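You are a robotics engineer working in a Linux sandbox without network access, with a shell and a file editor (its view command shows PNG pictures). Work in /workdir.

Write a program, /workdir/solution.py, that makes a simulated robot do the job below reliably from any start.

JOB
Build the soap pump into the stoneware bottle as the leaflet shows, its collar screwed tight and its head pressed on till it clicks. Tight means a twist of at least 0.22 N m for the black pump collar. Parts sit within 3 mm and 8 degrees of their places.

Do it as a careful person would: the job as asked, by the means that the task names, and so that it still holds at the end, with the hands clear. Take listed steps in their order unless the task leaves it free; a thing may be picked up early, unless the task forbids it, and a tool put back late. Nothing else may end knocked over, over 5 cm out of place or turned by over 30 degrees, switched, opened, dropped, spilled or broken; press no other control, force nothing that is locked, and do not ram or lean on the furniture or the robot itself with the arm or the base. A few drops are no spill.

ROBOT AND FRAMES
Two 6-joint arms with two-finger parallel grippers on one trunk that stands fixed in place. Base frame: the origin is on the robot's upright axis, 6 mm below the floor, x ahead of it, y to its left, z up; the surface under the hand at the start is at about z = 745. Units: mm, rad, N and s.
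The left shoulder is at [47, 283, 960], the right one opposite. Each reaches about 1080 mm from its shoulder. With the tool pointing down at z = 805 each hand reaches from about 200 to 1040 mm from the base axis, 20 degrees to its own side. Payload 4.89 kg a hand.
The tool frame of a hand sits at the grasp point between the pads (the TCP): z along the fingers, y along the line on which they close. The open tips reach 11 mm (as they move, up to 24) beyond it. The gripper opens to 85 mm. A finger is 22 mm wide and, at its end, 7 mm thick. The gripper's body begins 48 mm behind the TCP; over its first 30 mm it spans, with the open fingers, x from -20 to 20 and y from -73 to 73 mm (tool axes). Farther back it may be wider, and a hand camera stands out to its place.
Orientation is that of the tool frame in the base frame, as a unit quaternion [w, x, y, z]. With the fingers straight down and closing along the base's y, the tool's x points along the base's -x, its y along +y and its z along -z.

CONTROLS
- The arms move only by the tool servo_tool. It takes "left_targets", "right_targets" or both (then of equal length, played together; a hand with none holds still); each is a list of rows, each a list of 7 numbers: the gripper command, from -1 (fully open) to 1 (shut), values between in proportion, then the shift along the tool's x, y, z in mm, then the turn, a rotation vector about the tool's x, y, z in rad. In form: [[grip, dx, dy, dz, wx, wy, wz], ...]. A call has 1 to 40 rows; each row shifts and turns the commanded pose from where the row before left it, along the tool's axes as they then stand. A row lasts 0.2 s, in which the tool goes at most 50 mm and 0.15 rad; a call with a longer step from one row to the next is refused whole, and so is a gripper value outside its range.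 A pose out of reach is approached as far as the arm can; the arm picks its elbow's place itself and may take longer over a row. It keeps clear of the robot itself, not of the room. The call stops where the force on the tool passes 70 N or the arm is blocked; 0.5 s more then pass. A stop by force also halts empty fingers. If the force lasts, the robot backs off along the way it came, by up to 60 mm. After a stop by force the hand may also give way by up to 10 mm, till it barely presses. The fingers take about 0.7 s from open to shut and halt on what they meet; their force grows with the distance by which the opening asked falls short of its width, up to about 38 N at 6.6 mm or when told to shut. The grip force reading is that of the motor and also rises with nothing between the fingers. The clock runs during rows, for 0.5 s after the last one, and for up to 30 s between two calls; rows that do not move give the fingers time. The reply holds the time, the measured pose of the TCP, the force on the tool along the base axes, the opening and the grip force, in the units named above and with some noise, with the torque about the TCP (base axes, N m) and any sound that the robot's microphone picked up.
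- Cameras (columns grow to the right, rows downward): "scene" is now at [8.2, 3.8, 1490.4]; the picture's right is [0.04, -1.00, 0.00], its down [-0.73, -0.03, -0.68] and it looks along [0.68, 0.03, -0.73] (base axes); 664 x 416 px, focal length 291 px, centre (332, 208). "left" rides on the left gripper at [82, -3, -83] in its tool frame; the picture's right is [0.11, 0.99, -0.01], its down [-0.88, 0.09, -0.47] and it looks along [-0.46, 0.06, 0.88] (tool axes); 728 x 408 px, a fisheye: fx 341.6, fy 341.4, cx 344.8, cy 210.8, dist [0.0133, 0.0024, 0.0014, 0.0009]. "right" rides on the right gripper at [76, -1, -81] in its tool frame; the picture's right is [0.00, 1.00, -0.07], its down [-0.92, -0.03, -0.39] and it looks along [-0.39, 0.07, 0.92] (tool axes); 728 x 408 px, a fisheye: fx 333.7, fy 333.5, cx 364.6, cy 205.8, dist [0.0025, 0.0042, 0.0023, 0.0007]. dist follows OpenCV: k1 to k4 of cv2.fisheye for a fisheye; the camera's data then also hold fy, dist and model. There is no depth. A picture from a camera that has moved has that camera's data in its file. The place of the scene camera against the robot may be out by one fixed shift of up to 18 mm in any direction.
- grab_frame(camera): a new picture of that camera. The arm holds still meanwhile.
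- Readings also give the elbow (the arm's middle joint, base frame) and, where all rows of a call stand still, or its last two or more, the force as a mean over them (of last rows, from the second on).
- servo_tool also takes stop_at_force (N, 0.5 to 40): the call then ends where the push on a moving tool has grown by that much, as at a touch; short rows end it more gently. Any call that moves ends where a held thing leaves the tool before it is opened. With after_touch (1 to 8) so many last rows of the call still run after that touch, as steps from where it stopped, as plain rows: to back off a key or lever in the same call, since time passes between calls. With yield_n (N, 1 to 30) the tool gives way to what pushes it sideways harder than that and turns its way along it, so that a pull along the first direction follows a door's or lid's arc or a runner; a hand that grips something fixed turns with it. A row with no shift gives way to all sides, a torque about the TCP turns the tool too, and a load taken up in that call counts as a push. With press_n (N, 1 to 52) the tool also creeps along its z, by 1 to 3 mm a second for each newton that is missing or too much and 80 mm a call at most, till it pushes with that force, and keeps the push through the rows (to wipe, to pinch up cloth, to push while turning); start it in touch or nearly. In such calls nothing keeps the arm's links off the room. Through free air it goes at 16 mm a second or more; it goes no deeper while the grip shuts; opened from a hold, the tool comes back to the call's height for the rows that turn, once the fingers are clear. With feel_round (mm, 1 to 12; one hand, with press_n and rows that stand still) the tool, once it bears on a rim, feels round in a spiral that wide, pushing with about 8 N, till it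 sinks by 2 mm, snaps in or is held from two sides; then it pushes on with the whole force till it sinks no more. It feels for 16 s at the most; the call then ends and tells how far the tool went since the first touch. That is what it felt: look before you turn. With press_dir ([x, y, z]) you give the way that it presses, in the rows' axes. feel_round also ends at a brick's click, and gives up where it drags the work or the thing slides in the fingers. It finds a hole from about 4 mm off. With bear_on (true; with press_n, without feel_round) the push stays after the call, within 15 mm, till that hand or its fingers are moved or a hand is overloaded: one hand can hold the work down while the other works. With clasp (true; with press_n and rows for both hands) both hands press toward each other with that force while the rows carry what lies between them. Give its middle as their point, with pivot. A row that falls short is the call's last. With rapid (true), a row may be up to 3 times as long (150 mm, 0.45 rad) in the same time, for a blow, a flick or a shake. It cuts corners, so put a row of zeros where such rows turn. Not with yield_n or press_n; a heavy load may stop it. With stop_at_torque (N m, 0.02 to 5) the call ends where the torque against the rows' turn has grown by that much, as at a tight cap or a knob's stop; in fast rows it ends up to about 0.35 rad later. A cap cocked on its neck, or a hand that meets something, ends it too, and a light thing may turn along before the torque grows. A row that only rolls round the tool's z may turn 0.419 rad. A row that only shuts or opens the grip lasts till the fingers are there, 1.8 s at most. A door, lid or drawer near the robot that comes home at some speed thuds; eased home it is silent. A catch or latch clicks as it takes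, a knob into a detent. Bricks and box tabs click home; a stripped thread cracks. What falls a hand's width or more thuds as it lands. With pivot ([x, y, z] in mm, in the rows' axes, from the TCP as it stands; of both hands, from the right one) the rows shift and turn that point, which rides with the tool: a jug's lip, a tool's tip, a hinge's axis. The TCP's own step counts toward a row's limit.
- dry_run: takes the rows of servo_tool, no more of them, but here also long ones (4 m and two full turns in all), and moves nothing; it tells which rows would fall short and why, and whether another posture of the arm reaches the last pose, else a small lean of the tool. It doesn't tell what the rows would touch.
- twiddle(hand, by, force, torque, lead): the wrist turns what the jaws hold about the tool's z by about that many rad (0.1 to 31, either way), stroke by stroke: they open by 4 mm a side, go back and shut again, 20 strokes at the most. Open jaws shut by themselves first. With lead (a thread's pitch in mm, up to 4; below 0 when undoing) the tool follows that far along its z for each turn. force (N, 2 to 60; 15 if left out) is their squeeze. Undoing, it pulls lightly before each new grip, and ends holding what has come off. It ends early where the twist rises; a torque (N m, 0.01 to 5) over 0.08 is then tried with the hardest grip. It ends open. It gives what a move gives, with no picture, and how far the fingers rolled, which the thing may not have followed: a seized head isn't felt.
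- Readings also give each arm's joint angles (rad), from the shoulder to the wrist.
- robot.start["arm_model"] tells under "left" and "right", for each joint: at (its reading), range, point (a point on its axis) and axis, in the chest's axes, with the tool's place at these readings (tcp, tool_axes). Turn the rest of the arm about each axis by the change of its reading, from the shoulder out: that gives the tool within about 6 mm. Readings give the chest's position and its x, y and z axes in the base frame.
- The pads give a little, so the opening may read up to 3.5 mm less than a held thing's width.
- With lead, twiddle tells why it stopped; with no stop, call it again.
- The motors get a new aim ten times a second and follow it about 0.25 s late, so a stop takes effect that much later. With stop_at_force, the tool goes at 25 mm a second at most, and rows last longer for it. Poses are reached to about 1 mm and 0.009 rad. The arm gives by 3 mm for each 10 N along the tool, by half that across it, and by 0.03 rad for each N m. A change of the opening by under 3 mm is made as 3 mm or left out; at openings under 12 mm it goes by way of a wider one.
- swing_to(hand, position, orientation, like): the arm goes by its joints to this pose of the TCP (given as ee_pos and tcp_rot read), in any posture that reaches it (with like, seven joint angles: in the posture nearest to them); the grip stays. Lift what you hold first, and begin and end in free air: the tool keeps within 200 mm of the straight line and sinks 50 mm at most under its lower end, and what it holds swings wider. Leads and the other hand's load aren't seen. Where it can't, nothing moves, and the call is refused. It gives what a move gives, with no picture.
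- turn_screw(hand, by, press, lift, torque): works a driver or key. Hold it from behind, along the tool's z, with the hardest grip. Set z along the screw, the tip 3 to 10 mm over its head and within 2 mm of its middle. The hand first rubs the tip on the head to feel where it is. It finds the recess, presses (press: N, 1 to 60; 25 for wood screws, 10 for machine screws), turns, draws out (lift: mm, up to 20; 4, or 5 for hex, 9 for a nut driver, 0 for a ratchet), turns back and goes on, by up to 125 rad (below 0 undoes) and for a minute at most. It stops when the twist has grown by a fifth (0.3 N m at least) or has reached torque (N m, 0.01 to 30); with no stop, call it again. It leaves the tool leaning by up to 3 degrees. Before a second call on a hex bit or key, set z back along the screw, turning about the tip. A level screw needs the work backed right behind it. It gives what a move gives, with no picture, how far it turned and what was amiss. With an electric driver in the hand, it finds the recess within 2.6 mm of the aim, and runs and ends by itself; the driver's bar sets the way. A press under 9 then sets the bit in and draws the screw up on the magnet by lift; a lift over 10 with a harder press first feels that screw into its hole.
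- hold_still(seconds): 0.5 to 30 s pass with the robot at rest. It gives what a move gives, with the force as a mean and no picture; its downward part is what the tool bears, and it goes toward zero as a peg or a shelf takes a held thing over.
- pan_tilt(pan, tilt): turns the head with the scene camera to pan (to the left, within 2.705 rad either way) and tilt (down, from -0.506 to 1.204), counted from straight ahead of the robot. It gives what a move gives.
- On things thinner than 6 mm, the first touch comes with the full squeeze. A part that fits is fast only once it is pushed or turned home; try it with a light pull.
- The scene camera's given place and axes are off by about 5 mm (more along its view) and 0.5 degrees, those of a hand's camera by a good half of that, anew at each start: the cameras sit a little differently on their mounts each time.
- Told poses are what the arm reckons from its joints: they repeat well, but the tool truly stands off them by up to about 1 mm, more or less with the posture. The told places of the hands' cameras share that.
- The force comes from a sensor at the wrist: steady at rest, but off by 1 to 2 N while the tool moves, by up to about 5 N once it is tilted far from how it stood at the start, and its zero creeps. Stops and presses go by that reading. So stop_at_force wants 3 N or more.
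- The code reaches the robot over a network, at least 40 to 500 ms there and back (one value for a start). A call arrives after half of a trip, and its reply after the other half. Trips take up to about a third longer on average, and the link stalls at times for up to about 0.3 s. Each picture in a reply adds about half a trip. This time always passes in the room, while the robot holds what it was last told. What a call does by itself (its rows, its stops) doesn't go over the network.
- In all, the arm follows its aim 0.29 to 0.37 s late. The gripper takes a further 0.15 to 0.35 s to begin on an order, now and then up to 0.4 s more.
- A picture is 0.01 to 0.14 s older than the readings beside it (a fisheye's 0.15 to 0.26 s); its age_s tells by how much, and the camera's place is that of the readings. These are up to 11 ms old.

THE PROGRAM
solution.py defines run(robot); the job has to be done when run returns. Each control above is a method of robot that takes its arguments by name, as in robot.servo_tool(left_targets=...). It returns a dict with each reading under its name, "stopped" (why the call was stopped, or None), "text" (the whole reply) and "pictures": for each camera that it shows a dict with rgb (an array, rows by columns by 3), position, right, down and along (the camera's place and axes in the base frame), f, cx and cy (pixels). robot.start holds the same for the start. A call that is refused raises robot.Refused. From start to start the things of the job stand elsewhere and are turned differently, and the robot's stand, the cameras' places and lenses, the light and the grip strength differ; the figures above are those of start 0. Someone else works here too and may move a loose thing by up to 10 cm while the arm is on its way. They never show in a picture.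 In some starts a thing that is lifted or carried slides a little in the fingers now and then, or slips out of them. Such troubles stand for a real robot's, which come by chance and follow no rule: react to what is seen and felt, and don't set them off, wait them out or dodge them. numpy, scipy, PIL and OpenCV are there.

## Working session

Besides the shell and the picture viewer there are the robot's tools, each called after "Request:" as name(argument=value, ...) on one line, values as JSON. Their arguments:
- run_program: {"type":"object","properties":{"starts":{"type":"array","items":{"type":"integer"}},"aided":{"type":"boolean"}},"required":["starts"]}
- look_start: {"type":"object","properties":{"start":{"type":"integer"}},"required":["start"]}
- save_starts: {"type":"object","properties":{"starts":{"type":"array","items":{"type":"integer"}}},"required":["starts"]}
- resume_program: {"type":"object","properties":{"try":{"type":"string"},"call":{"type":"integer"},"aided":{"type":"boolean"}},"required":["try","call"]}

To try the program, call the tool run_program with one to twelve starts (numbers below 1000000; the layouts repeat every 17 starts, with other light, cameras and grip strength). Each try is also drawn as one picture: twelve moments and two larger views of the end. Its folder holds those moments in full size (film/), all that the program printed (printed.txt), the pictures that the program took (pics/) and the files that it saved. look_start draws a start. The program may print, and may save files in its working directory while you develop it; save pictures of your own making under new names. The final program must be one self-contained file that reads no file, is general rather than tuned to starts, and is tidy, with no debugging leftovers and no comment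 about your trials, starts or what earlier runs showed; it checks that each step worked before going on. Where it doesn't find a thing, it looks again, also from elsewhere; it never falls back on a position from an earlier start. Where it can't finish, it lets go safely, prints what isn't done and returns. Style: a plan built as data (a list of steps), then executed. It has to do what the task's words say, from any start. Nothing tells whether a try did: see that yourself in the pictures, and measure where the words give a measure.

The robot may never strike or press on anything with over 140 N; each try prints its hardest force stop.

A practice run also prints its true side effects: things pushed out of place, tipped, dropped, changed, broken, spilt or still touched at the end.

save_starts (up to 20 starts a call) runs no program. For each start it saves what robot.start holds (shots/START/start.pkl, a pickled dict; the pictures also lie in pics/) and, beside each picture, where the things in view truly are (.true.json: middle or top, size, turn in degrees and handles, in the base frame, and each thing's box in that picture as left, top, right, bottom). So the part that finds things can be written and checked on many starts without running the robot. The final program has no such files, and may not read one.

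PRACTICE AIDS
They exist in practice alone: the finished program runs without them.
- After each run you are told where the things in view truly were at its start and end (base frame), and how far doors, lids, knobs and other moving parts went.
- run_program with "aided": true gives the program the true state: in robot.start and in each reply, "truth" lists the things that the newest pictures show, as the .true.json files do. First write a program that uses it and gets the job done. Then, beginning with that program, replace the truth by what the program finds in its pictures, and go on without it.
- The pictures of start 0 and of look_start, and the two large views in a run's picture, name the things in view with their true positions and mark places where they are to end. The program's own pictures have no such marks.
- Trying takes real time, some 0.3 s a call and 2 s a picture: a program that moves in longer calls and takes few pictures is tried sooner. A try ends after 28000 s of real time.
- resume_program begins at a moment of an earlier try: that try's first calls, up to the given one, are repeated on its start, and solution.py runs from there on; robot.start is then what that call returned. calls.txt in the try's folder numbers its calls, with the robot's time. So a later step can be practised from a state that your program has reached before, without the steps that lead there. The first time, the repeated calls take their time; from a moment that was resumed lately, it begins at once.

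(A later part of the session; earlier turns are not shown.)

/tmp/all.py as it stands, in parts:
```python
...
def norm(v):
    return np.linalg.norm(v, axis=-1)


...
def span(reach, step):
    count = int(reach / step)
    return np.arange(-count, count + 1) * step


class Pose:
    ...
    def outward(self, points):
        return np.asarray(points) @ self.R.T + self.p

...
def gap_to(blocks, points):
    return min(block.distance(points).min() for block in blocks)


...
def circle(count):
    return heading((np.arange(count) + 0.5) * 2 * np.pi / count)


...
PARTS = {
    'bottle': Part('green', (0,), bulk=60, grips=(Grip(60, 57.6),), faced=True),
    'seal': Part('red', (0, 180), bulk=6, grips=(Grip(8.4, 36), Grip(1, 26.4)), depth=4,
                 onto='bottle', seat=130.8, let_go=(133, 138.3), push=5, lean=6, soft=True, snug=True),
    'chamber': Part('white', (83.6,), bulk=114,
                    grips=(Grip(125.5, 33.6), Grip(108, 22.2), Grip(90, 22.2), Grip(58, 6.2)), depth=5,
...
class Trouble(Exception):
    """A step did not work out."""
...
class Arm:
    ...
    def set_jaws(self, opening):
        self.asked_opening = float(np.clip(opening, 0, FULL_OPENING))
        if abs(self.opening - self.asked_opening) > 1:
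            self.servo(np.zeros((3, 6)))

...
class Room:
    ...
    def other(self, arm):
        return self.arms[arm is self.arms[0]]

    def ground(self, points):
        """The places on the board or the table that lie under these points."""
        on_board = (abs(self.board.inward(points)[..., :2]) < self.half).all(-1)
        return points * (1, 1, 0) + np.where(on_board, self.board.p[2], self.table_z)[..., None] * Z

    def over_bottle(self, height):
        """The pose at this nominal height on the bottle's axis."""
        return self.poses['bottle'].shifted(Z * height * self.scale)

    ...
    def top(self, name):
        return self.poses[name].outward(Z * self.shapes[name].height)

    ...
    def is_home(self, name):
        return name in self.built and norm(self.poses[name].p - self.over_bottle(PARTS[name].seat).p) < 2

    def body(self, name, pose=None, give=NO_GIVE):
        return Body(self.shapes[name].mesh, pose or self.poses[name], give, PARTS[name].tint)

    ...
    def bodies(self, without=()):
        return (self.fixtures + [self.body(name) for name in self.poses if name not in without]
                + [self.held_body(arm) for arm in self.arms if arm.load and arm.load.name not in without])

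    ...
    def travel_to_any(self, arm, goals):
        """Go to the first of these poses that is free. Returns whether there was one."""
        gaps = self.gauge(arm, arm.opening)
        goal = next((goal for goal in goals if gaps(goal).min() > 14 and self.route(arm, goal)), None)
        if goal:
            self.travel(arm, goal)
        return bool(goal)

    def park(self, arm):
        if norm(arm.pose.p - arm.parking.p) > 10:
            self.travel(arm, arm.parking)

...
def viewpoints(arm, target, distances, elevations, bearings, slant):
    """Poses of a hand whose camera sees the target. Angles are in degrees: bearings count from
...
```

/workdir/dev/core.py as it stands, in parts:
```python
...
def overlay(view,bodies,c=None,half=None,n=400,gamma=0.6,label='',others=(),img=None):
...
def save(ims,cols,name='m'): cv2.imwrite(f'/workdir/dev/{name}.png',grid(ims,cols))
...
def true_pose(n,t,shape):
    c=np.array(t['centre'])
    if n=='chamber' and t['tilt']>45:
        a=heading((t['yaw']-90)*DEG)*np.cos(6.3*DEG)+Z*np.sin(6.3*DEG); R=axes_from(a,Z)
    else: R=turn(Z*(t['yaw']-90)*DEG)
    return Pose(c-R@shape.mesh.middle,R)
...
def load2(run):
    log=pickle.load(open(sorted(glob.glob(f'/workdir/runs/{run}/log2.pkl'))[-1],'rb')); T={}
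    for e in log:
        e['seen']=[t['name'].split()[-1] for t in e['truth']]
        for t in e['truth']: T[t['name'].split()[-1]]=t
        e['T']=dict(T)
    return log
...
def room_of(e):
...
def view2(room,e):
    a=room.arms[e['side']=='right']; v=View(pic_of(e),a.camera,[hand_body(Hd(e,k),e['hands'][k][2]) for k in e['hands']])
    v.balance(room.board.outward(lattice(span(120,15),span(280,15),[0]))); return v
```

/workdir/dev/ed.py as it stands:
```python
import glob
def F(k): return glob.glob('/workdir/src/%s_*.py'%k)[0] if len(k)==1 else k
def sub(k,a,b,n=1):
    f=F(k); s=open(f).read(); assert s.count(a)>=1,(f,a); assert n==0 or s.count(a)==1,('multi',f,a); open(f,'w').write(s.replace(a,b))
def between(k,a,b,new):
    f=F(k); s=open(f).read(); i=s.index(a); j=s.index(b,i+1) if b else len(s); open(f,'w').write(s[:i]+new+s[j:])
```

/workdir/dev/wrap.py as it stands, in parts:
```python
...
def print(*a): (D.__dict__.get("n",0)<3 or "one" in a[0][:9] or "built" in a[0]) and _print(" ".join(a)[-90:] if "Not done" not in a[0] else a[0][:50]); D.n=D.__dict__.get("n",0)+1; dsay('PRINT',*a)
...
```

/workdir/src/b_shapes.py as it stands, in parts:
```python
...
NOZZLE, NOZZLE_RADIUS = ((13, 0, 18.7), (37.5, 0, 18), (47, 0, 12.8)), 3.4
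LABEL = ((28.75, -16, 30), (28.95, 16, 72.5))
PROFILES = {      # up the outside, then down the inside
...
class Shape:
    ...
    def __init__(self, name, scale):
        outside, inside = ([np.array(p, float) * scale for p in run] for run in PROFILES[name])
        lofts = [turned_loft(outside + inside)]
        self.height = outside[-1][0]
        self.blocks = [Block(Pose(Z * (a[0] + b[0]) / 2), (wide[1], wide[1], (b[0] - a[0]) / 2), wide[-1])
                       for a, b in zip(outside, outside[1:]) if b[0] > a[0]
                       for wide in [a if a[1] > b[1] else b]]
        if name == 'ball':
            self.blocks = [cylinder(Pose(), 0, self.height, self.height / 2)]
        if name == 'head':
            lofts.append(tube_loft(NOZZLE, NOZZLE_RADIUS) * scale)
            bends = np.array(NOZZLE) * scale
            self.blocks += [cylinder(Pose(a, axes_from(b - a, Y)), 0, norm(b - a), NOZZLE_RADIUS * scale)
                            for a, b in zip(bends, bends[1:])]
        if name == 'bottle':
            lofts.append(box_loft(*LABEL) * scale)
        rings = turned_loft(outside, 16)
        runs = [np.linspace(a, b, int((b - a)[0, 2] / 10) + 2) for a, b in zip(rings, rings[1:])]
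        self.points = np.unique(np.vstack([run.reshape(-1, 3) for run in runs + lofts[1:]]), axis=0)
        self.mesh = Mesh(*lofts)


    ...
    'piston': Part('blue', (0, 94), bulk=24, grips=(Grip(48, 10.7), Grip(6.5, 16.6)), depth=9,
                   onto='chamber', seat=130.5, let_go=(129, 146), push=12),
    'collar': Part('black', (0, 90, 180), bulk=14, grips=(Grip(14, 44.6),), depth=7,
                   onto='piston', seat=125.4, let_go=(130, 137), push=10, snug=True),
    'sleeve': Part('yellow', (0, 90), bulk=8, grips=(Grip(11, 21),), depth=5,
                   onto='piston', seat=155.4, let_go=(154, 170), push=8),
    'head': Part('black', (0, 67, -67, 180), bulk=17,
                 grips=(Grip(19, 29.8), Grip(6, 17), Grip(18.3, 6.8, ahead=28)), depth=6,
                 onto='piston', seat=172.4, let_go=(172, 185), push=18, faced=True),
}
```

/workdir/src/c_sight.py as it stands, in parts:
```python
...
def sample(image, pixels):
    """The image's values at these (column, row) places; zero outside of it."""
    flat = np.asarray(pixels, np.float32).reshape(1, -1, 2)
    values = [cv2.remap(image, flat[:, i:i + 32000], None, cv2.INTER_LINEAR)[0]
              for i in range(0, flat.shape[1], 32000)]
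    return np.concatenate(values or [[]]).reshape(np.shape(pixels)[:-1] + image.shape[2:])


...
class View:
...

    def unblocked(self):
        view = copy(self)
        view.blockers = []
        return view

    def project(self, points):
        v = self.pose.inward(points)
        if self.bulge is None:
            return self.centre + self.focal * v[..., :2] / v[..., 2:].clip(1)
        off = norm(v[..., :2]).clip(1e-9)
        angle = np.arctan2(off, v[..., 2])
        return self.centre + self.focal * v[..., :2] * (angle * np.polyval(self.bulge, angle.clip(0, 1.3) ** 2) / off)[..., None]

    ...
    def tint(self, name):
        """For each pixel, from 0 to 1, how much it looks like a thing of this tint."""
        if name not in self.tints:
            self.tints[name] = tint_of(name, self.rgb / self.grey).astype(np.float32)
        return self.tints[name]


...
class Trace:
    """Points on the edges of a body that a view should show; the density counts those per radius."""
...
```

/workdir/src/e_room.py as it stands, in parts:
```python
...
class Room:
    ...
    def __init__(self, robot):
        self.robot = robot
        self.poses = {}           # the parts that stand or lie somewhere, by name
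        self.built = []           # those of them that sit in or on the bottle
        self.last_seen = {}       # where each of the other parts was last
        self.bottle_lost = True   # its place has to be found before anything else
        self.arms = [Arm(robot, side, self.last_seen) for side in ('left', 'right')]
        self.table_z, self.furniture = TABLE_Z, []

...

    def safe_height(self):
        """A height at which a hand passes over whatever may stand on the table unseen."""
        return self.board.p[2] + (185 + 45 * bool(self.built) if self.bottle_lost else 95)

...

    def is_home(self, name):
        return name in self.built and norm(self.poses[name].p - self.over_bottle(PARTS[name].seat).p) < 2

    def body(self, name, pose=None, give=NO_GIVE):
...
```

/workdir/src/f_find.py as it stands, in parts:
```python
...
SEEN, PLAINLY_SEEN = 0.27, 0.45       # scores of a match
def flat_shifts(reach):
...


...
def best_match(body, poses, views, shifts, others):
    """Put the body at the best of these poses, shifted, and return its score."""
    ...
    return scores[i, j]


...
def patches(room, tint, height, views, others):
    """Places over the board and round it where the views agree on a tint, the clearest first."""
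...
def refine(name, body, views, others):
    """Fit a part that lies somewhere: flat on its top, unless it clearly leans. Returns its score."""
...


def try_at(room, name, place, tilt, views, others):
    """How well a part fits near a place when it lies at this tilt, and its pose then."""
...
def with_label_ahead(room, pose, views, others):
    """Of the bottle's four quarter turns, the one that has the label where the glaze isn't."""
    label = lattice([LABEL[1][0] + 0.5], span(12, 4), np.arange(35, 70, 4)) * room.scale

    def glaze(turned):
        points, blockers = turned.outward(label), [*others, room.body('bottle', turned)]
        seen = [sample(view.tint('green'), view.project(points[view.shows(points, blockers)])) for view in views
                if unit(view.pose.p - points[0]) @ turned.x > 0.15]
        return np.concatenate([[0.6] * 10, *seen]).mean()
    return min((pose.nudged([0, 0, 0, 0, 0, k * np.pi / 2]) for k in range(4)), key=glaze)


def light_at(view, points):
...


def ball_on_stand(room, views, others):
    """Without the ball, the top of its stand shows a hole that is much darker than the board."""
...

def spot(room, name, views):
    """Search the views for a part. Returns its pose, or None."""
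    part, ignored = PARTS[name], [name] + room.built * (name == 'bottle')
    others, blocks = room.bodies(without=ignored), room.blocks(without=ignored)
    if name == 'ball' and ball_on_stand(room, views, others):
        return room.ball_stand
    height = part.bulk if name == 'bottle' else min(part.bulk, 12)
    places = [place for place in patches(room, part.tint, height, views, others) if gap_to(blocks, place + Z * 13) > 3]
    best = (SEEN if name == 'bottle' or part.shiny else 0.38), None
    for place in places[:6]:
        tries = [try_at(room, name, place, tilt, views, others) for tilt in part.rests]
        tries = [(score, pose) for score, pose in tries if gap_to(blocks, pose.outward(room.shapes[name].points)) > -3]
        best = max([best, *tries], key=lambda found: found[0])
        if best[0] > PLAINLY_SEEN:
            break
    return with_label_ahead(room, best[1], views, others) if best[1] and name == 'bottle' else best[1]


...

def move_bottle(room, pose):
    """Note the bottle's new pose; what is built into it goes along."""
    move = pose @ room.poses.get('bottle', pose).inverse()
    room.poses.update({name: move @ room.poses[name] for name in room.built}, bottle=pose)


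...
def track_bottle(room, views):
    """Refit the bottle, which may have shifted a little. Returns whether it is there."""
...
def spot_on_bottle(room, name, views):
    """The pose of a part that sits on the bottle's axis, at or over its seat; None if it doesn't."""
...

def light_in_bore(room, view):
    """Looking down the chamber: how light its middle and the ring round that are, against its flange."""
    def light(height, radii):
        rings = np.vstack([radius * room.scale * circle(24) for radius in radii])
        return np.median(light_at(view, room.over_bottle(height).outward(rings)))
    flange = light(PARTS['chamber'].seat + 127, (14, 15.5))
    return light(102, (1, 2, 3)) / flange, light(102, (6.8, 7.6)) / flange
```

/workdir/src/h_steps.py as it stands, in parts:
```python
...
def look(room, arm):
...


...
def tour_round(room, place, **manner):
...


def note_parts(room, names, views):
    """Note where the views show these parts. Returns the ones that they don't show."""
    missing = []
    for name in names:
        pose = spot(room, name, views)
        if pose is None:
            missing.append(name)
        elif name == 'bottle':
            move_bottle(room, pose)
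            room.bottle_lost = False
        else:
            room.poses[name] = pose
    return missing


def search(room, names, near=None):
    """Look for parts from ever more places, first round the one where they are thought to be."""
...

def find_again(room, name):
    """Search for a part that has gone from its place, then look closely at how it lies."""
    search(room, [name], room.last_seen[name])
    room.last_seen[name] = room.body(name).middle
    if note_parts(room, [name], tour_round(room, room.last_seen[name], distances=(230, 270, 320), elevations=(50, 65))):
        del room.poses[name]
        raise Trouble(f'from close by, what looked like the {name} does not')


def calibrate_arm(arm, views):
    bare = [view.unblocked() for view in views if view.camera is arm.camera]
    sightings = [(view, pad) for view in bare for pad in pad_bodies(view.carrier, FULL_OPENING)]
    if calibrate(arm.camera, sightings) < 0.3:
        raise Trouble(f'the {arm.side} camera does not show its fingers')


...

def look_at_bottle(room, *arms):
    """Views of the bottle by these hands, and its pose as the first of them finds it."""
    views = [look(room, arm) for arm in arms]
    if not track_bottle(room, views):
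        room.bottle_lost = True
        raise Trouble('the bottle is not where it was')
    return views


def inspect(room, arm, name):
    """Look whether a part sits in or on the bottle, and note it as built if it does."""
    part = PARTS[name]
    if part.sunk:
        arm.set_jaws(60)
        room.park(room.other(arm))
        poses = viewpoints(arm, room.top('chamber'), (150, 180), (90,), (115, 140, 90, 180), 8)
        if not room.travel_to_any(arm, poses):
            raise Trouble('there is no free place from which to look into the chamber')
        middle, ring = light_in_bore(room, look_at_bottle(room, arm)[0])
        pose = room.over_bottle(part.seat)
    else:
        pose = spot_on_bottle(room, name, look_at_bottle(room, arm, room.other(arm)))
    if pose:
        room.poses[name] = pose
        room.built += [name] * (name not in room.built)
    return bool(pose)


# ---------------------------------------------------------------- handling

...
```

View /workdir/dev/m.png

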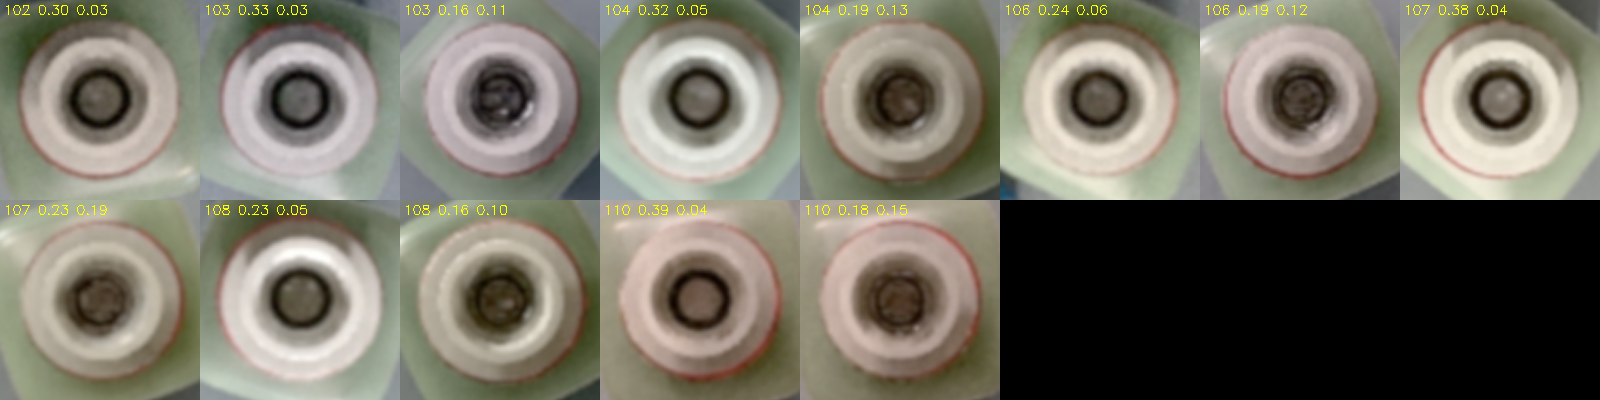

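```bash
cd /workdir/runs && for s in 103 104 107 110; do echo == $s; sed -n '/ install collar/,/install sleeve/p' 027_start$s/trace.txt | grep -v ' inspect \| fetch\| take \|set_in' | sed 's/  */ /g; s/^ *[0-9]* [0-9]* [0-9]* //' | tail -n +6 | head -30 | cut -c1-130 | grep -v 'track_load\|STOP\|lower_in'; done
```

```text
== 103
track_bottle #54 -> True m0.37 [578.5 96. 741.5] -177.1 | err [-0.6 -1. -0.9] tilt 0/0 yaw -0.1
spot_on_bottle collar #54 -> P[578.5 96. 873.6] tilt 0.0 az -177 m0.53 rel [0. 0.] h 138.7 tilt 0.0 | err [-0.5 -1. 2.9] tilt 0/0
screw_collar 
steady_bottle 
track_bottle #55 -> True m0.40 [583.2 96.4 741.5] -176.7 | err [ 4.1 -0.6 -0.9] tilt 0/0 yaw 0.3
track_bottle #57 -> True m0.36 [579.2 96.7 741.5] -176.5 | err [ 0.1 -0.3 -0.9] tilt 0/0 yaw 0.5
spot_on_bottle collar #57 -> None m0.26 
PRINT screw the collar tight: the collar is not on the bottle
clear_hands 
screw_collar 
steady_bottle 
track_bottle #58 -> True m0.40 [582.4 96.2 741.5] -177.0 | err [ 3.3 -0.8 -0.9] tilt 0/0 yaw -0.0
track_bottle #60 -> True m0.35 [579.4 96.9 741.6] -176.3 | err [ 0.3 -0.1 -0.9] tilt 0/0 yaw 0.7
spot_on_bottle collar #60 -> None m0.22 
PRINT screw the collar tight: the collar is not on the bottle
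clear_hands 
screw_collar 
steady_bottle 
track_bottle #61 -> True m0.42 [582.8 96.5 741.6] -176.8 | err [ 3.7 -0.5 -0.9] tilt 0/0 yaw 0.2
track_bottle #63 -> True m0.35 [579.1 96.7 741.6] -176.8 | err [-0. -0.3 -0.9] tilt 0/0 yaw 0.2
spot_on_bottle collar #63 -> None m0.24 
PRINT screw the collar tight: the collar is not on the bottle
clear_hands 
screw_collar 
steady_bottle 
track_bottle #64 -> True m0.39 [583.4 96.1 741.6] -178.0 | err [ 4.3 -0.9 -0.8] tilt 0/0 yaw -1.0
== 104
track_bottle #54 -> True m0.31 [677.2 -71.5 755.4] 167.7 | err [-0.9 -4.5 -1.5] tilt 0/0 yaw -0.3
spot_on_bottle collar #54 -> P[677.2 -71.5 890.1] tilt 0.0 az 168 m0.41 rel [0. 0.] h 136.2 tilt 0.0 | err [-0.8 -4.5 0.1] tilt 0/
screw_collar 
steady_bottle 
track_bottle #55 -> True m0.40 [683.2 -67.8 755.4] 166.8 | err [ 5.1 -0.8 -1.4] tilt 0/0 yaw -1.2
track_bottle #57 -> True m0.33 [679. -65.9 755.4] 168.2 | err [ 0.9 1.1 -1.4] tilt 0/0 yaw 0.2
spot_on_bottle collar #57 -> P[679. -65.9 890.8] tilt 0.0 az 168 m0.36 rel [0. 0.] h 136.8 tilt 0.0 | err [1. 1.1 0.7] tilt 0/0
screw_stroke left -0.01 #57 -> False m0.36 [679.9 -66.5 916.4] [-0.4 0.4 6.4] 0.04 roll 2.6
track_bottle #59 -> True m0.34 [679.2 -66.5 755.4] 167.9 | err [ 0.1 0.6 -1.4] tilt 0/0 yaw 0.9
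spot_on_bottle collar #59 -> P[679.2 -66.5 887.3] tilt 0.0 az 168 m0.38 rel [0. 0.] h 133.3 tilt 0.0 | err [ 0.2 0.5 -0.8] tilt 0/
screw_stroke left 0.02 #59 -> False m0.38 [678.9 -66.1 913.9] [-1. 1.2 5.8] 0.05 roll 2.4
track_bottle #61 -> True m0.33 [679.2 -66.2 755.4] 168.0 | err [ 1.1 0.8 -1.4] tilt 0/0 yaw 1.0
spot_on_bottle collar #61 -> P[679.2 -66.2 884.7] tilt 0.0 az 168 m0.36 rel [0. 0.] h 130.7 tilt 0.0 | err [ 1.2 0.8 -1.3] tilt 0/
screw_stroke left 0.02 #61 -> False m0.36 [679.5 -66.4 911.4] [-2.2 2.7 7.3] 0.06 roll 2.6
track_bottle #63 -> True m0.33 [679.1 -66.3 755.4] 167.8 | err [-0. 0.7 -1.4] tilt 0/0 yaw 0.8
spot_on_bottle collar #63 -> P[679.1 -66.3 882.4] tilt 0.0 az 168 m0.34 rel [0. 0.] h 128.3 tilt 0.0 | err [ 0.1 0.7 -0.7] tilt 0/
screw_stroke left 0.01 #63 -> True m0.34 [679. -66. 910.] [-2.1 0.7 6.8] 0.46 roll 1.2
track_bottle #65 -> True m0.34 [679.3 -66. 755.4] 167.7 | err [ 0.2 1.1 -1.4] tilt 0/0 yaw 0.7
spot_on_bottle collar #65 -> P[679.3 -66. 881.1] tilt 0.0 az 168 m0.37 rel [0. 0.] h 127.0 tilt 0.0 | err [0.3 1. 0. ] tilt 0/0
install sleeve
== 107
track_bottle #56 -> True m0.34 [642.3 -76.3 752.7] 172.7 | err [-0.8 0.7 -2. ] tilt 0/0 yaw -0.3
spot_on_bottle collar #56 -> P[642.3 -76.3 884.4] tilt 0.0 az 173 m0.58 rel [0. 0.] h 134.9 tilt 0.0 | err [-0.7 0.7 -0.9] tilt 0/
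screw_collar 
steady_bottle 
track_bottle #57 -> True m0.47 [642.5 -79.4 752.7] 172.7 | err [-0.6 -2.4 -2. ] tilt 0/0 yaw -0.3
track_bottle #59 -> True m0.39 [641.9 -76. 752.7] 172.3 | err [-1.2 1.1 -2. ] tilt 0/0 yaw -0.7
spot_on_bottle collar #59 -> P[641.9 -76. 883.7] tilt 0.0 az 172 m0.45 rel [0. 0.] h 134.1 tilt 0.0 | err [-1.1 1. -1.6] tilt 0/0
screw_stroke right 0.01 #59 -> False m0.45 [642. -76.3 911.6] [-0.8 -4.1 4.8] 0.02 roll 2.6
track_bottle #61 -> True m0.39 [641.7 -75.6 752.7] 173.0 | err [-1.4 1.4 -2. ] tilt 0/0 yaw -0.0
spot_on_bottle collar #61 -> P[641.7 -75.6 881.1] tilt 0.0 az 173 m0.47 rel [0. 0.] h 131.5 tilt 0.0 | err [-1.3 1.4 -2.2] tilt 0/
screw_stroke right 0.00 #61 -> False m0.47 [641.4 -76.4 907.7] [ 0.5 -4.6 6. ] 0.02 roll 2.6
track_bottle #63 -> True m0.40 [641.8 -75.7 752.8] 173.0 | err [-1.3 0.3 -2. ] tilt 0/0 yaw 0.0
spot_on_bottle collar #63 -> P[641.8 -75.7 878.6] tilt 0.0 az 173 m0.47 rel [0. 0.] h 129.0 tilt 0.0 | err [-1.2 0.3 -1.6] tilt 0/
screw_stroke right 0.01 #63 -> False m0.47 [642.4 -75.7 905.4] [ 0.4 -2.9 6.5] 0.03 roll 2.6
track_bottle #65 -> True m0.40 [641.8 -75.7 752.8] 173.1 | err [-1.3 0.4 -2. ] tilt 0/0 yaw 0.1
spot_on_bottle collar #65 -> P[641.8 -75.7 876.4] tilt 0.0 az 173 m0.44 rel [0. 0.] h 126.7 tilt 0.0 | err [-1.2 0.3 -1.9] tilt 0/
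screw_stroke right -0.01 #65 -> True m0.44 [643.2 -75.6 904.1] [ 1.6 -1.3 5.4] 0.49 roll -0.3
track_bottle #67 -> True m0.39 [641.9 -76.1 752.8] 172.7 | err [-1.2 0.9 -2. ] tilt 0/0 yaw -0.3
spot_on_bottle collar #67 -> P[641.9 -76.1 875.2] tilt 0.0 az 173 m0.48 rel [0. 0.] h 125.4 tilt 0.0 | err [-1.1 0.9 -2.1] tilt 0/
install sleeve
== 110
track_bottle #75 -> True m0.34 [759.6 -85.7 750.5] 165.4 | err [-0.5 -0.7 0. ] tilt 0/0 yaw -0.6
spot_on_bottle collar #75 -> P[759.6 -85.7 879. ] tilt 0.0 az 165 m0.59 rel [0. 0.] h 133.1 tilt 0.0 | err [-0.4 -0.7 -0.4] tilt 0
screw_collar 
steady_bottle 
track_bottle #76 -> True m0.41 [759.4 -84. 750.5] 167.0 | err [-0.7 1. 0. ] tilt 0/0 yaw 1.0
track_bottle #78 -> True m0.37 [759.6 -84.4 750.5] 165.8 | err [-0.5 -1.4 -1. ] tilt 0/1 yaw -1.2
spot_on_bottle collar #78 -> P[759.6 -84.4 882.4] tilt 0.0 az 166 m0.45 rel [0. 0.] h 136.7 tilt 0.0 | err [-0.4 -1.4 3. ] tilt 0/
screw_stroke left 0.04 #78 -> False m0.45 [759.7 -83.6 910. ] [0.8 0.5 5.5] 0.07 roll 2.7
track_bottle #80 -> True m0.37 [759.5 -84.3 750.5] 166.1 | err [-0.6 -1.2 0. ] tilt 0/0 yaw -0.9
spot_on_bottle collar #80 -> P[759.5 -84.3 878.6] tilt 0.0 az 166 m0.42 rel [0. 0.] h 132.7 tilt 0.0 | err [-0.5 -1.3 1.2] tilt 0/
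screw_stroke left 0.02 #80 -> False m0.42 [759.8 -83.6 905.2] [0.6 1.7 4.6] 0.06 roll 2.4
track_bottle #82 -> True m0.37 [759.3 -84.5 750.5] 166.4 | err [-0.8 -1.5 0. ] tilt 0/0 yaw -0.6
spot_on_bottle collar #82 -> P[759.3 -84.5 876. ] tilt 0.0 az 166 m0.40 rel [0. 0.] h 130.0 tilt 0.0 | err [-0.7 -1.5 1.6] tilt 0/
screw_stroke left 0.03 #82 -> False m0.40 [759.2 -84.2 902.6] [2. 0.5 5.6] 0.05 roll 2.6
track_bottle #84 -> True m0.39 [759.3 -84.9 750.5] 166.6 | err [-0.8 -0.9 0. ] tilt 0/0 yaw -0.4
spot_on_bottle collar #84 -> P[759.3 -84.9 873.4] tilt 0.0 az 167 m0.41 rel [0. 0.] h 127.3 tilt 0.0 | err [-0.7 -0.9 1. ] tilt 0/
screw_stroke left 0.04 #84 -> True m0.41 [759.5 -85.4 903.4] [-0.6 -0.8 5.4] 0.82 roll -2.1
track_bottle #86 -> True m0.38 [759.5 -84.7 750.5] 166.7 | err [-0.6 -0.7 0. ] tilt 0/0 yaw -0.3
spot_on_bottle collar #86 -> P[759.5 -84.7 873.4] tilt 0.0 az 167 m0.44 rel [0. 0.] h 127.3 tilt 0.0 | err [-0.5 -0.7 1. ] tilt 0/
install sleeve
```

```bash
cd /workdir/dev && cat > t24.py <<'EOF'
from core import *
ims=[]
for arg in sys.argv[1:]:
    run,*idx=arg.split(':'); log=load2('*_start'+run); idx=list(map(int,idx)); room=room_of(log[idx[-1]]); vs=[view2(room,log[i]) for i in idx]
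    T=np.array(log[idx[-1]]['T']['bottle']['centre']); print(arg,room.body('bottle').middle-T,end=' ')
    track_bottle(room,vs); print(room.body('bottle').middle-T)
    for v in vs: ims.append(overlay(v,[room.body('bottle')],None,95,380,.7,arg,others=room.bodies(without=['bottle'])))
save(ims,4)
EOF
python t24.py 104:53:54 104:55 103:55; cd ../runs; grep -h track_bottle 027_*/trace.txt | python -c "
import sys,re,numpy as np
E=np.array([[float(x) for x in re.search(r'err \[(.*?)\]',l)[1].split()]+[float(re.search(r' m(0\.\d+)',l)[1])] for l in sys.stdin if 'err' in l])
d=np.hypot(E[:,0],E[:,1]); print(len(E),np.percentile(d,[50,90,95,99,100]),np.percentile(E[:,3],[0,1,5,50,95]))"
```

```text
104:53:54 [-0.1   1.46 -1.45] [-0.95 -4.12 -2.81]
104:55 [-0.94 -4.46 -1.46] [ 3.69 -0.24 -0.5 ]
103:55 [-0.58 -1.01 -0.9 ] [ 3.13 -0.18 -0.23]
282 [0.90553851 1.96979203 3.32501843 5.16309962 5.95482997] [0.31 0.32 0.32 0.39 0.47]
```

View /workdir/dev/m.png

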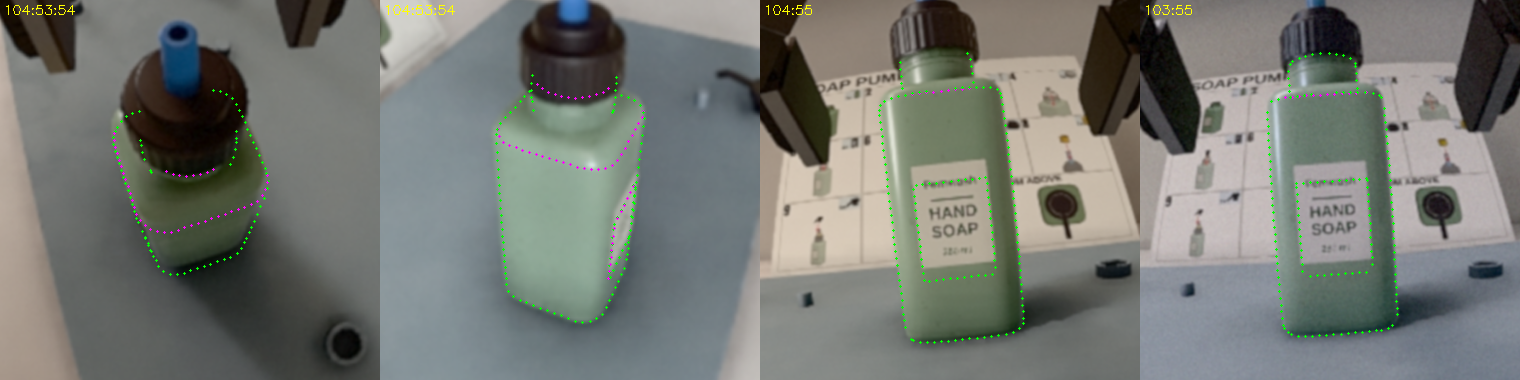

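```bash
cd /workdir/dev && cat > t25.py <<'EOF'
from core import *
ims=[]
for run in ('103','104','106','107','108','110'):
    log=load2('*_start'+run); i=[k for k,e in enumerate(log) if 'steady' in e['tag']][0]; e=log[i]; room=room_of(e); v=view2(room,e)
    P=true_pose('bottle',e['T']['bottle'],room.shapes['bottle'])
    ys,zs=np.arange(-36,36,.4),np.arange(145,-5,-.4)
    pts=np.stack([28.85+0*ys[None]+0*zs[:,None],ys[None]+0*zs[:,None],zs[:,None]+0*ys[None]],-1)*room.scale
    im=(255*(sample(v.rgb,v.project(P.outward(pts)))/255)**.7).astype(np.uint8)[...,::-1].copy()
    for z in range(0,141,10): cv2.line(im,(0,int((145-z)/.4)),(8+8*(z%50==0),int((145-z)/.4)),(0,0,255))
    g=sample(v.tint('green'),v.project(P.outward(pts))); col=g[:,abs(abs(ys)-14)<1].mean(1); row=g[abs(zs-45)<3].mean(0)
    a=zs[(col<.5)&(zs>15)&(zs<100)]; b=ys[(row<.5)&(abs(ys)<22)]
    print(run,round(room.scale,3),a.size and (a.min(),a.max()),b.size and (b.min(),b.max())); ims.append(im)
save(ims,6)
EOF
python t25.py
```

```text
103 0.952 (np.float64(35.79999999999845), np.float64(80.59999999999908)) (np.float64(-15.600000000000072), np.float64(17.19999999999981))
104 0.989 (np.float64(35.39999999999844), np.float64(80.19999999999908)) (np.float64(-17.200000000000067), np.float64(15.999999999999815))
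106 0.948 (np.float64(35.39999999999844), np.float64(80.19999999999908)) (np.float64(-16.40000000000007), np.float64(16.799999999999812))
107 0.976 (np.float64(20.999999999998238), np.float64(99.79999999999936)) (np.float64(-21.60000000000005), np.float64(-8.800000000000097))
108 0.997 (np.float64(80.59999999999908), np.float64(97.79999999999933)) (np.float64(-21.60000000000005), np.float64(-15.200000000000074))
110 0.965 (np.float64(27.39999999999833), np.float64(99.79999999999936)) (np.float64(-21.60000000000005), np.float64(20.799999999999798))
```

View /workdir/dev/m.png

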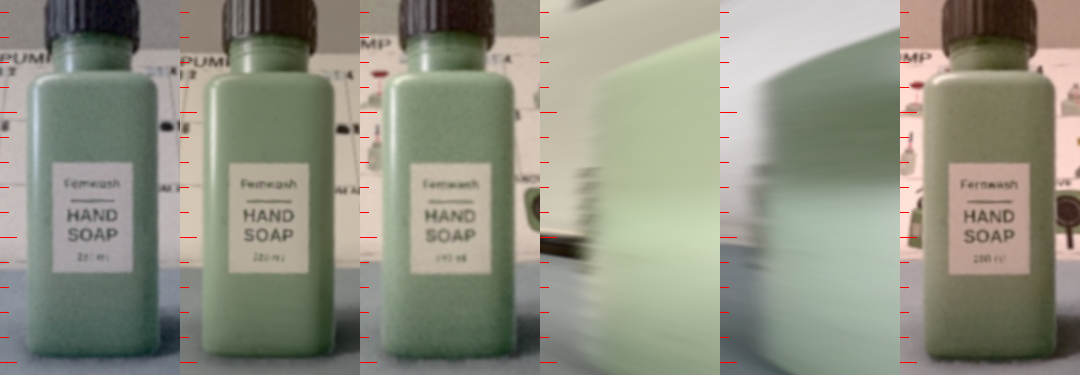

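```bash
cd /workdir/runs && for n in seal chamber piston sleeve head; do echo == $n; for s in 102 103 104 106 107 108 110; do grep "spot_on_bottle $n" 027_start$s/trace.txt | sed 's/.* m0/m0/; s/tilt [0-9./]*//g; s/rel \[[^]]*\]//; s/| err \[ *[-0-9.]* *[-0-9.]* */e/; s/\].*//;s/  */ /g' | tr '\n' ';'; echo -n ' || '; done; echo; done; cd ..; sed -n '/install spring/,$p' runs/027_start102/trace.txt | sed 's/  */ /g; s/^ *[0-9]* [0-9]* [0-9]* //' | cut -c1-120 | head -42
```

```text
== seal
m0.63 h 135.8 e-0.8;m0.70 h 130.8 e-0.7; || m0.65 h 136.2 e-0.2;m0.70 h 130.8 e-0.4; || m0.61 h 136.6 e-1.6;m0.64 h 130.8 e-1.4; || m0.47 h 138.5 e3.1;m0.73 h 130.8 e0.8; || m0.64 h 136.6 e-1.3;m0.65 h 130.8 e-1.9; || m0.64 h 135.6 e0.2;m0.69 h 130.8 e-0.6; || m0.68 h 134.8 e-0.6;m0.71 h 130.8 e-0.5; || 
== chamber
m0.42 h 16.6 e-0.5; || m0.43 h 16.6 e-0.4; || m0.46 h 16.6 e-2.4; || m0.33 h 16.6 e0.8; || m0.33 h 16.6 e-2.2; || m0.43 h 16.6 e-0.1; || m0.40 h 16.6 e-0.3; || 
== piston
 || m0.62 h 131.2 e-0.2; || m0.63 h 130.8 e-1.8; || m0.63 h 131.8 e1.3; || m0.49 h 131.4 e-2. ; || m0.60 h 132.1 e0.5; || m0.72 h 131.3 e0. ; || 
== sleeve
 ||  || m0.60 h 156.4 e-1.1; || m0.60 h 156.1 e0.6; || m0.59 h 155.0 e-2.2; || m0.59 h 155.2 e-1.3; || m0.62 h 156.7 e0.4; || 
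== head
 ||  || m0.66 h 178.3 yaw 0.1 e-0.3;m0.65 h 174.8 yaw -0.2 e0.2;m0.62 h 173.5 yaw 0.6 e-0.1; || m0.66 h 179.4 yaw 0.1 e1.6;m0.70 h 173.5 yaw 1.6 e2. ; || m0.65 h 178.4 yaw 0.5 e-1.4;m0.66 h 172.8 yaw 0.3 e-0.9; || m0.62 h 177.8 yaw 0.2 e-0.6;m0.64 h 172.8 yaw 0.0 e0.4; || m0.68 h 179.3 yaw 0.4 e1.1;m0.74 h 174.2 yaw 1.0 e1.2; || 
install spring
fetch spring
track spring #48 -> True m0.53 | err [ 1.1 -0.1 -0.3] tilt 0/0
take right spring w16 lean 0 pad [ 0. 0. -5.]
take right spring w16 lean 0 pad [ 0. 0. -5.] #48 -> None m0.53 opening 16.3
set_in right
STOP 11 (right hand): the held thing left the tool [('right', array([ 849.6, -145.3, 834.1]))]
SOUND heard: thud
PRINT set the spring on the ball: the spring has slipped out of the fingers
clear_hands 
install spring
fetch spring
search (spring) [ 782.6 -129.9 966.9]
try_at spring [ 840.4 -141.2 753.9] 0 #52 -> (0.31 P[ 839. -141.7 753.9] tilt 0.0 az -1) m0.31 
try_at spring [ 840.4 -141.2 753.9] 90 #52 -> (0.52 P[ 858. -142.8 761.8] tilt 90.0 az -94) m0.56 
spot spring #52 -> P[ 858. -142.8 761.8] tilt 90.0 az -94 m0.56 | err [ 0.2 0. -1.2] tilt 90/90
try_at spring [ 840.4 -141.2 753.9] 0 #56 -> (0.19 P[ 839. -140.8 753.9] tilt 0.0 az -4) m0.19 
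try_at spring [ 840.4 -141.2 753.9] 90 #56 -> (0.45 P[ 858. -143.1 761.8] tilt 90.0 az -94) m0.49 
try_at spring [ 747.2 -192.2 753.9] 0 #56 -> (0.15 P[ 748.1 -193.7 753.9] tilt 0.0 az 6) m0.15 
try_at spring [ 747.2 -192.2 753.9] 90 #56 -> (0.22 P[ 740. -207.1 761.8] tilt 90.0 az 133) m0.26 
try_at spring [716.4 5.4 753.9] 0 #56 -> (0.10 P[715.7 19.9 753.9] tilt 0.0 az 17) m0.10 
try_at spring [716.4 5.4 753.9] 90 #56 -> (0.01 P[731.5 37.3 761.8] tilt 90.0 az -33) m0.05 
try_at spring [846.1 82.3 745.1] 0 #56 -> (0.01 P[836.2 67.9 753.9] tilt 0.0 az -5) m0.01 
try_at spring [846.1 82.3 745.1] 90 #56 -> (0.06 P[845.7 70.6 753. ] tilt 90.0 az -171) m0.10 
try_at spring [ 638.1 -245.6 753.9] 0 #56 -> (0.07 P[ 627.7 -233.4 753.9] tilt 0.0 az -0) m0.07 
try_at spring [ 638.1 -245.6 753.9] 90 #56 -> (0.27 P[ 635. -265.3 761.8] tilt 90.0 az -145) m0.31 
try_at spring [677.3 47.9 753.9] 0 #56 -> (0.46 P[674.2 64.7 753.9] tilt 0.0 az -3) m0.46 
try_at spring [677.3 47.9 753.9] 90 #56 -> (0.50 P[674.3 61.8 761.8] tilt 90.0 az -167) m0.54 
spot spring #56 -> P[674.3 61.8 761.8] tilt 90.0 az -167 m0.54 | err [-172.8 217.2 -1.2] tilt 90/90
PRINT set the spring on the ball: no hand can get at the spring
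clear_hands 
install spring
fetch spring
PRINT set the spring on the ball: no hand can get at the spring
clear_hands 
install spring
fetch spring
PRINT set the spring on the ball: no hand can get at the spring
clear_hands 
install spring
fetch spring
PRINT set the spring on the ball: no hand can get at the spring
```

```bash
cd /workdir/dev && cat > /tmp/e.py <<'EOF'
import sys; sys.path.insert(0,'/workdir/dev')
from ed import *
sub('b',"LABEL = ((28.75, -16, 30), (28.95, 16, 72.5))","LABEL = ((28.75, -16.3, 35.8), (28.95, 16.3, 80.1))")
sub('b',"""        runs = [np.linspace(a, b, int((b - a)[0, 2] / 10) + 2) for a, b in zip(rings, rings[1:])]
""","""        runs = [np.linspace(a, b, int((b - a)[0, 2] / 10) + 2) for a, b in zip(rings, rings[1:])]
        self.core = np.array([Z * height for height, radius, *_ in inside if radius == 0]).reshape(-1, 3)
""")
sub('b',"seat=130.5, let_go=(129, 146)","seat=131, let_go=(129, 146)")
sub('b',"seat=125.4,","seat=125.7,")
sub('b',"seat=155.4,","seat=155.7,")
sub('b',"seat=172.4,","seat=172.8,")
sub('f',"span(12, 4), np.arange(35, 70, 4))","span(12, 4), np.arange(40, 77, 4))")
sub('e',"""    def is_home(self, name):
        return name in self.built and norm(self.poses[name].p - self.over_bottle(PARTS[name].seat).p) < 2
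""","""    def is_home(self, name, slack=2.7):
        return name in self.built and norm(self.poses[name].p - self.over_bottle(PARTS[name].seat).p) < slack
""")
EOF
python /tmp/e.py; grep -n "core" ../src/*.py | grep -v score; sed -n '/install chamber/,$p' ../runs/027_start111/trace.txt | sed 's/  */ /g; s/^ *[0-9]* [0-9]* [0-9]* //' | grep -v try_at| cut -c1-120 | head -12; cat > t26.py <<'EOF'
from core import *
for run in sorted(glob.glob('../runs/%s_*'%sys.argv[1])):
    log=load2(run.split('/')[-1]); out=[]
    for l in open(run+'/trace.txt'):
        m=re.search(r' track (\w+) #(\d+) -> (\w+) m([.\d]+)',l)
        if m:
            e=log[int(m[2])]; room=room_of(e); v=view2(room,e); t=Trace(v,room.body(m[1]),room.bodies(without=[m[1]]))
            if t.share<.85 or m[3]=='False': out.append('%s %s %s sh%.2f'%(m[1],m[3][0],m[4],t.share))
    print(run[-3:],'; '.join(out[:7]))
EOF
python t26.py 027
```

```text
../src/b_shapes.py:123:        self.core = np.array([Z * height for height, radius, *_ in inside if radius == 0]).reshape(-1, 3)
install chamber
fetch chamber
track chamber #18 -> False m0.12 | err [-0.4 0.7 0.2] tilt 84/84
search (chamber) [865.3 233.5 746.1]
spot chamber #22 -> P[865.8 232.4 746.1] tilt 83.6 az -91 m0.69 | err [0.1 0. 0.2] tilt 84/84
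spot chamber #26 -> P[865.8 232.5 746.1] tilt 83.6 az -91 m0.63 | err [0.1 0.1 0.2] tilt 84/84
track chamber #27 -> False m0.18 | err [0.1 0.1 0.2] tilt 84/84
search (chamber) [865.8 232.5 746.1]
spot chamber #31 -> P[865.6 232.3 746.1] tilt 83.6 az -91 m0.71 | err [-0.1 -0. 0.2] tilt 84/84
spot chamber #35 -> P[865.7 232.5 746.1] tilt 83.6 az -91 m0.64 | err [0. 0.1 0.2] tilt 84/84
track chamber #36 -> False m0.20 | err [0. 0.1 0.2] tilt 84/84
search (chamber) [865.7 232.5 746.1]
100 
101 
102 
103 
104 
105 
106 
107 
108 
109 seal F 0.02 sh1.00
110 seal F 0.00 sh1.00
111 chamber F 0.12 sh0.29; chamber F 0.18 sh0.29; chamber F 0.20 sh0.30; chamber F 0.17 sh0.29; chamber F 0.17 sh0.32; chamber F 0.18 sh0.30; chamber F 0.14 sh0.31
```

```bash
cd /workdir/dev && cat > /tmp/e.py <<'EOF'
import sys; sys.path.insert(0,'/workdir/dev')
from ed import *
sub('b',"""        self.core = np.array([Z * height for height, radius, *_ in inside if radius == 0]).reshape(-1, 3)
""","")
between('f',"def spot(room, name, views):","def move_bottle",'''def spot(room, name, views, places=None):
    """Search the views for a part, at these places or everywhere. Returns its pose, or None."""
    part, ignored = PARTS[name], [name] + room.built * (name == 'bottle')
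    others, blocks = room.bodies(without=ignored), room.blocks(without=ignored)
    if name == 'ball' and ball_on_stand(room, views, others):
        return room.ball_stand
    if places is None:
        places = patches(room, part.tint, part.bulk if name == 'bottle' else min(part.bulk, 12), views, others)
        places = [place for place in places if gap_to(blocks, place + Z * 13) > 3]
    points = np.vstack([room.shapes[name].points, Z * part.bulk * room.scale])
    best = (SEEN if name == 'bottle' or part.shiny else 0.38), None
    for place in places[:6]:
        for score, pose in [try_at(room, name, place, tilt, views, others) for tilt in part.rests]:
            score -= 0.12 * sum(norm(pose.outward(points[-1]) - lead) < 15 for lead in room.false_leads[name])
            if score > best[0] and gap_to(blocks[3:], pose.outward(points)) > -3:
                best = score, pose
        if best[0] > PLAINLY_SEEN:
            break
    return with_label_ahead(room, best[1], views, others) if best[1] and name == 'bottle' else best[1]


def track(room, name, view):
    """Refit a part that should lie where it was seen. Returns whether it may still do so."""
    body, others = room.body(name), room.bodies(without=[name])
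    if room.poses[name] is room.ball_stand:
        return ball_on_stand(room, [view], others)
    if Trace(view, body, others).share < 0.55:
        return True
    score = best_match(body, [body.pose], [view], flat_shifts(6), others)
    if PARTS[name].shiny:
        return score > SEEN and norm(body.pose.p - room.poses[name].p) < 4
    if max(score, refine(name, body, [view], others)) < SEEN:
        return False
    room.poses[name] = body.pose
    return True


''')
sub('f','''def light_in_bore(room, view):
    """Looking down the chamber: how light its middle and the ring round that are, against its flange."""
    def light(height, radii):
        rings = np.vstack([radius * room.scale * circle(24) for radius in radii])
        return np.median(light_at(view, room.over_bottle(height).outward(rings)))
    flange = light(PARTS['chamber'].seat + 127, (14, 15.5))
    return light(102, (1, 2, 3)) / flange, light(102, (6.8, 7.6)) / flange
''','''def light_in_bore(room, view):
    """Looking down the chamber: how light its middle and the ring round that are, against its flange."""
    def light(height, radii):
        rings = np.vstack([radius * room.scale * circle(24) for radius in radii])
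        return np.median(light_at(view, room.over_bottle(height).outward(rings)))
    flange = light(PARTS['chamber'].seat + 127, (14, 15.5))
    return light(102, (1, 2, 3)) / flange, light(102, (6.8, 7.6)) / flange


def spot_in_chamber(room, name, view):
    """The ball shows as a light disc within a black ring, and the spring's coils light up that ring."""
    middle, ring = light_in_bore(room, view)
    is_there = middle > 0.12 if name == 'ball' else ring > 0.42 * middle
    return room.over_bottle(PARTS[name].seat) if is_there else None
''')
sub('e',"""        self.bottle_lost = True   # its place""","""        self.false_leads = {name: [] for name in PARTS}     # where they seemed to be, but not from close by
        self.bottle_lost = True   # its place""")
sub('e',"""    def safe_height(self):""","""    def forget(self, name):
        \"\"\"Give up the pose of a part. Returns where its bulk was.\"\"\"
        self.last_seen[name] = self.poses.pop(name).outward(Z * PARTS[name].bulk * self.scale)
        return self.last_seen[name]

    def safe_height(self):""")
sub('h','''def note_parts(room, names, views):''','''def note_parts(room, names, views, places=None):''')
sub('h',"pose = spot(room, name, views)","pose = spot(room, name, views, places)")
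between('h',"def find_again","def calibrate_arm",'''def find_again(room, name):
    """Search for a part that has gone from its place, then look closely at how it lies."""
    search(room, [name], room.last_seen[name])
    lead = room.forget(name)
    close = tour_round(room, lead, distances=(230, 270, 320), elevations=(50, 65))
    if note_parts(room, [name], close, [room.ground(lead)]):
        room.false_leads[name].append(lead)
        raise Trouble(f'from close by, what looked like the {name} does not')


''')
between('h',"def inspect","# ---------------------------------------------------------------- handling",'''def look_into_chamber(room, arm):
    arm.set_jaws(60)
    room.park(room.other(arm))
    poses = viewpoints(arm, room.top('chamber'), (150, 180), (90,), (115, 140, 90, 60, 30, 180), 8)
    if not room.travel_to_any(arm, poses):
        raise Trouble('there is no free place from which to look into the chamber')
    return look_at_bottle(room, arm)[0]


def inspect(room, arm, name):
    """Look whether a part sits in or on the bottle, and note it as built if it does."""
    if PARTS[name].sunk:
        pose = spot_in_chamber(room, name, look_into_chamber(room, arm))
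    else:
        pose = spot_on_bottle(room, name, look_at_bottle(room, arm, room.other(arm), expecting=name))
    if pose:
        room.poses[name] = pose
        room.built += [name] * (name not in room.built)
    return bool(pose)


''')
between('h',"def look_at_bottle","def look_into_chamber",'''def look_at_bottle(room, *arms, expecting=None):
    """Views of the bottle by these hands, and its pose as the first of them finds it.
    A part that is expected on it may hide some of it."""
    views = [look(room, arm) for arm in arms]
    covers = [room.body(expecting, room.over_bottle(PARTS[expecting].seat + rise)) for rise in (0, 8) if expecting]
    if not track_bottle(room, [view.blocked_by(view.blockers + covers * (expecting not in room.built)) for view in views]):
        room.bottle_lost = True
        raise Trouble('the bottle is not where it was')
    return views


''')
sub('c','''    def unblocked(self):
        view = copy(self)
        view.blockers = []
''','''    def blocked_by(self, blockers):
        view = copy(self)
        view.blockers = blockers
''')
sub('h',"view.unblocked()","view.blocked_by([])")
EOF
python /tmp/e.py
```

```text
(no output)
```

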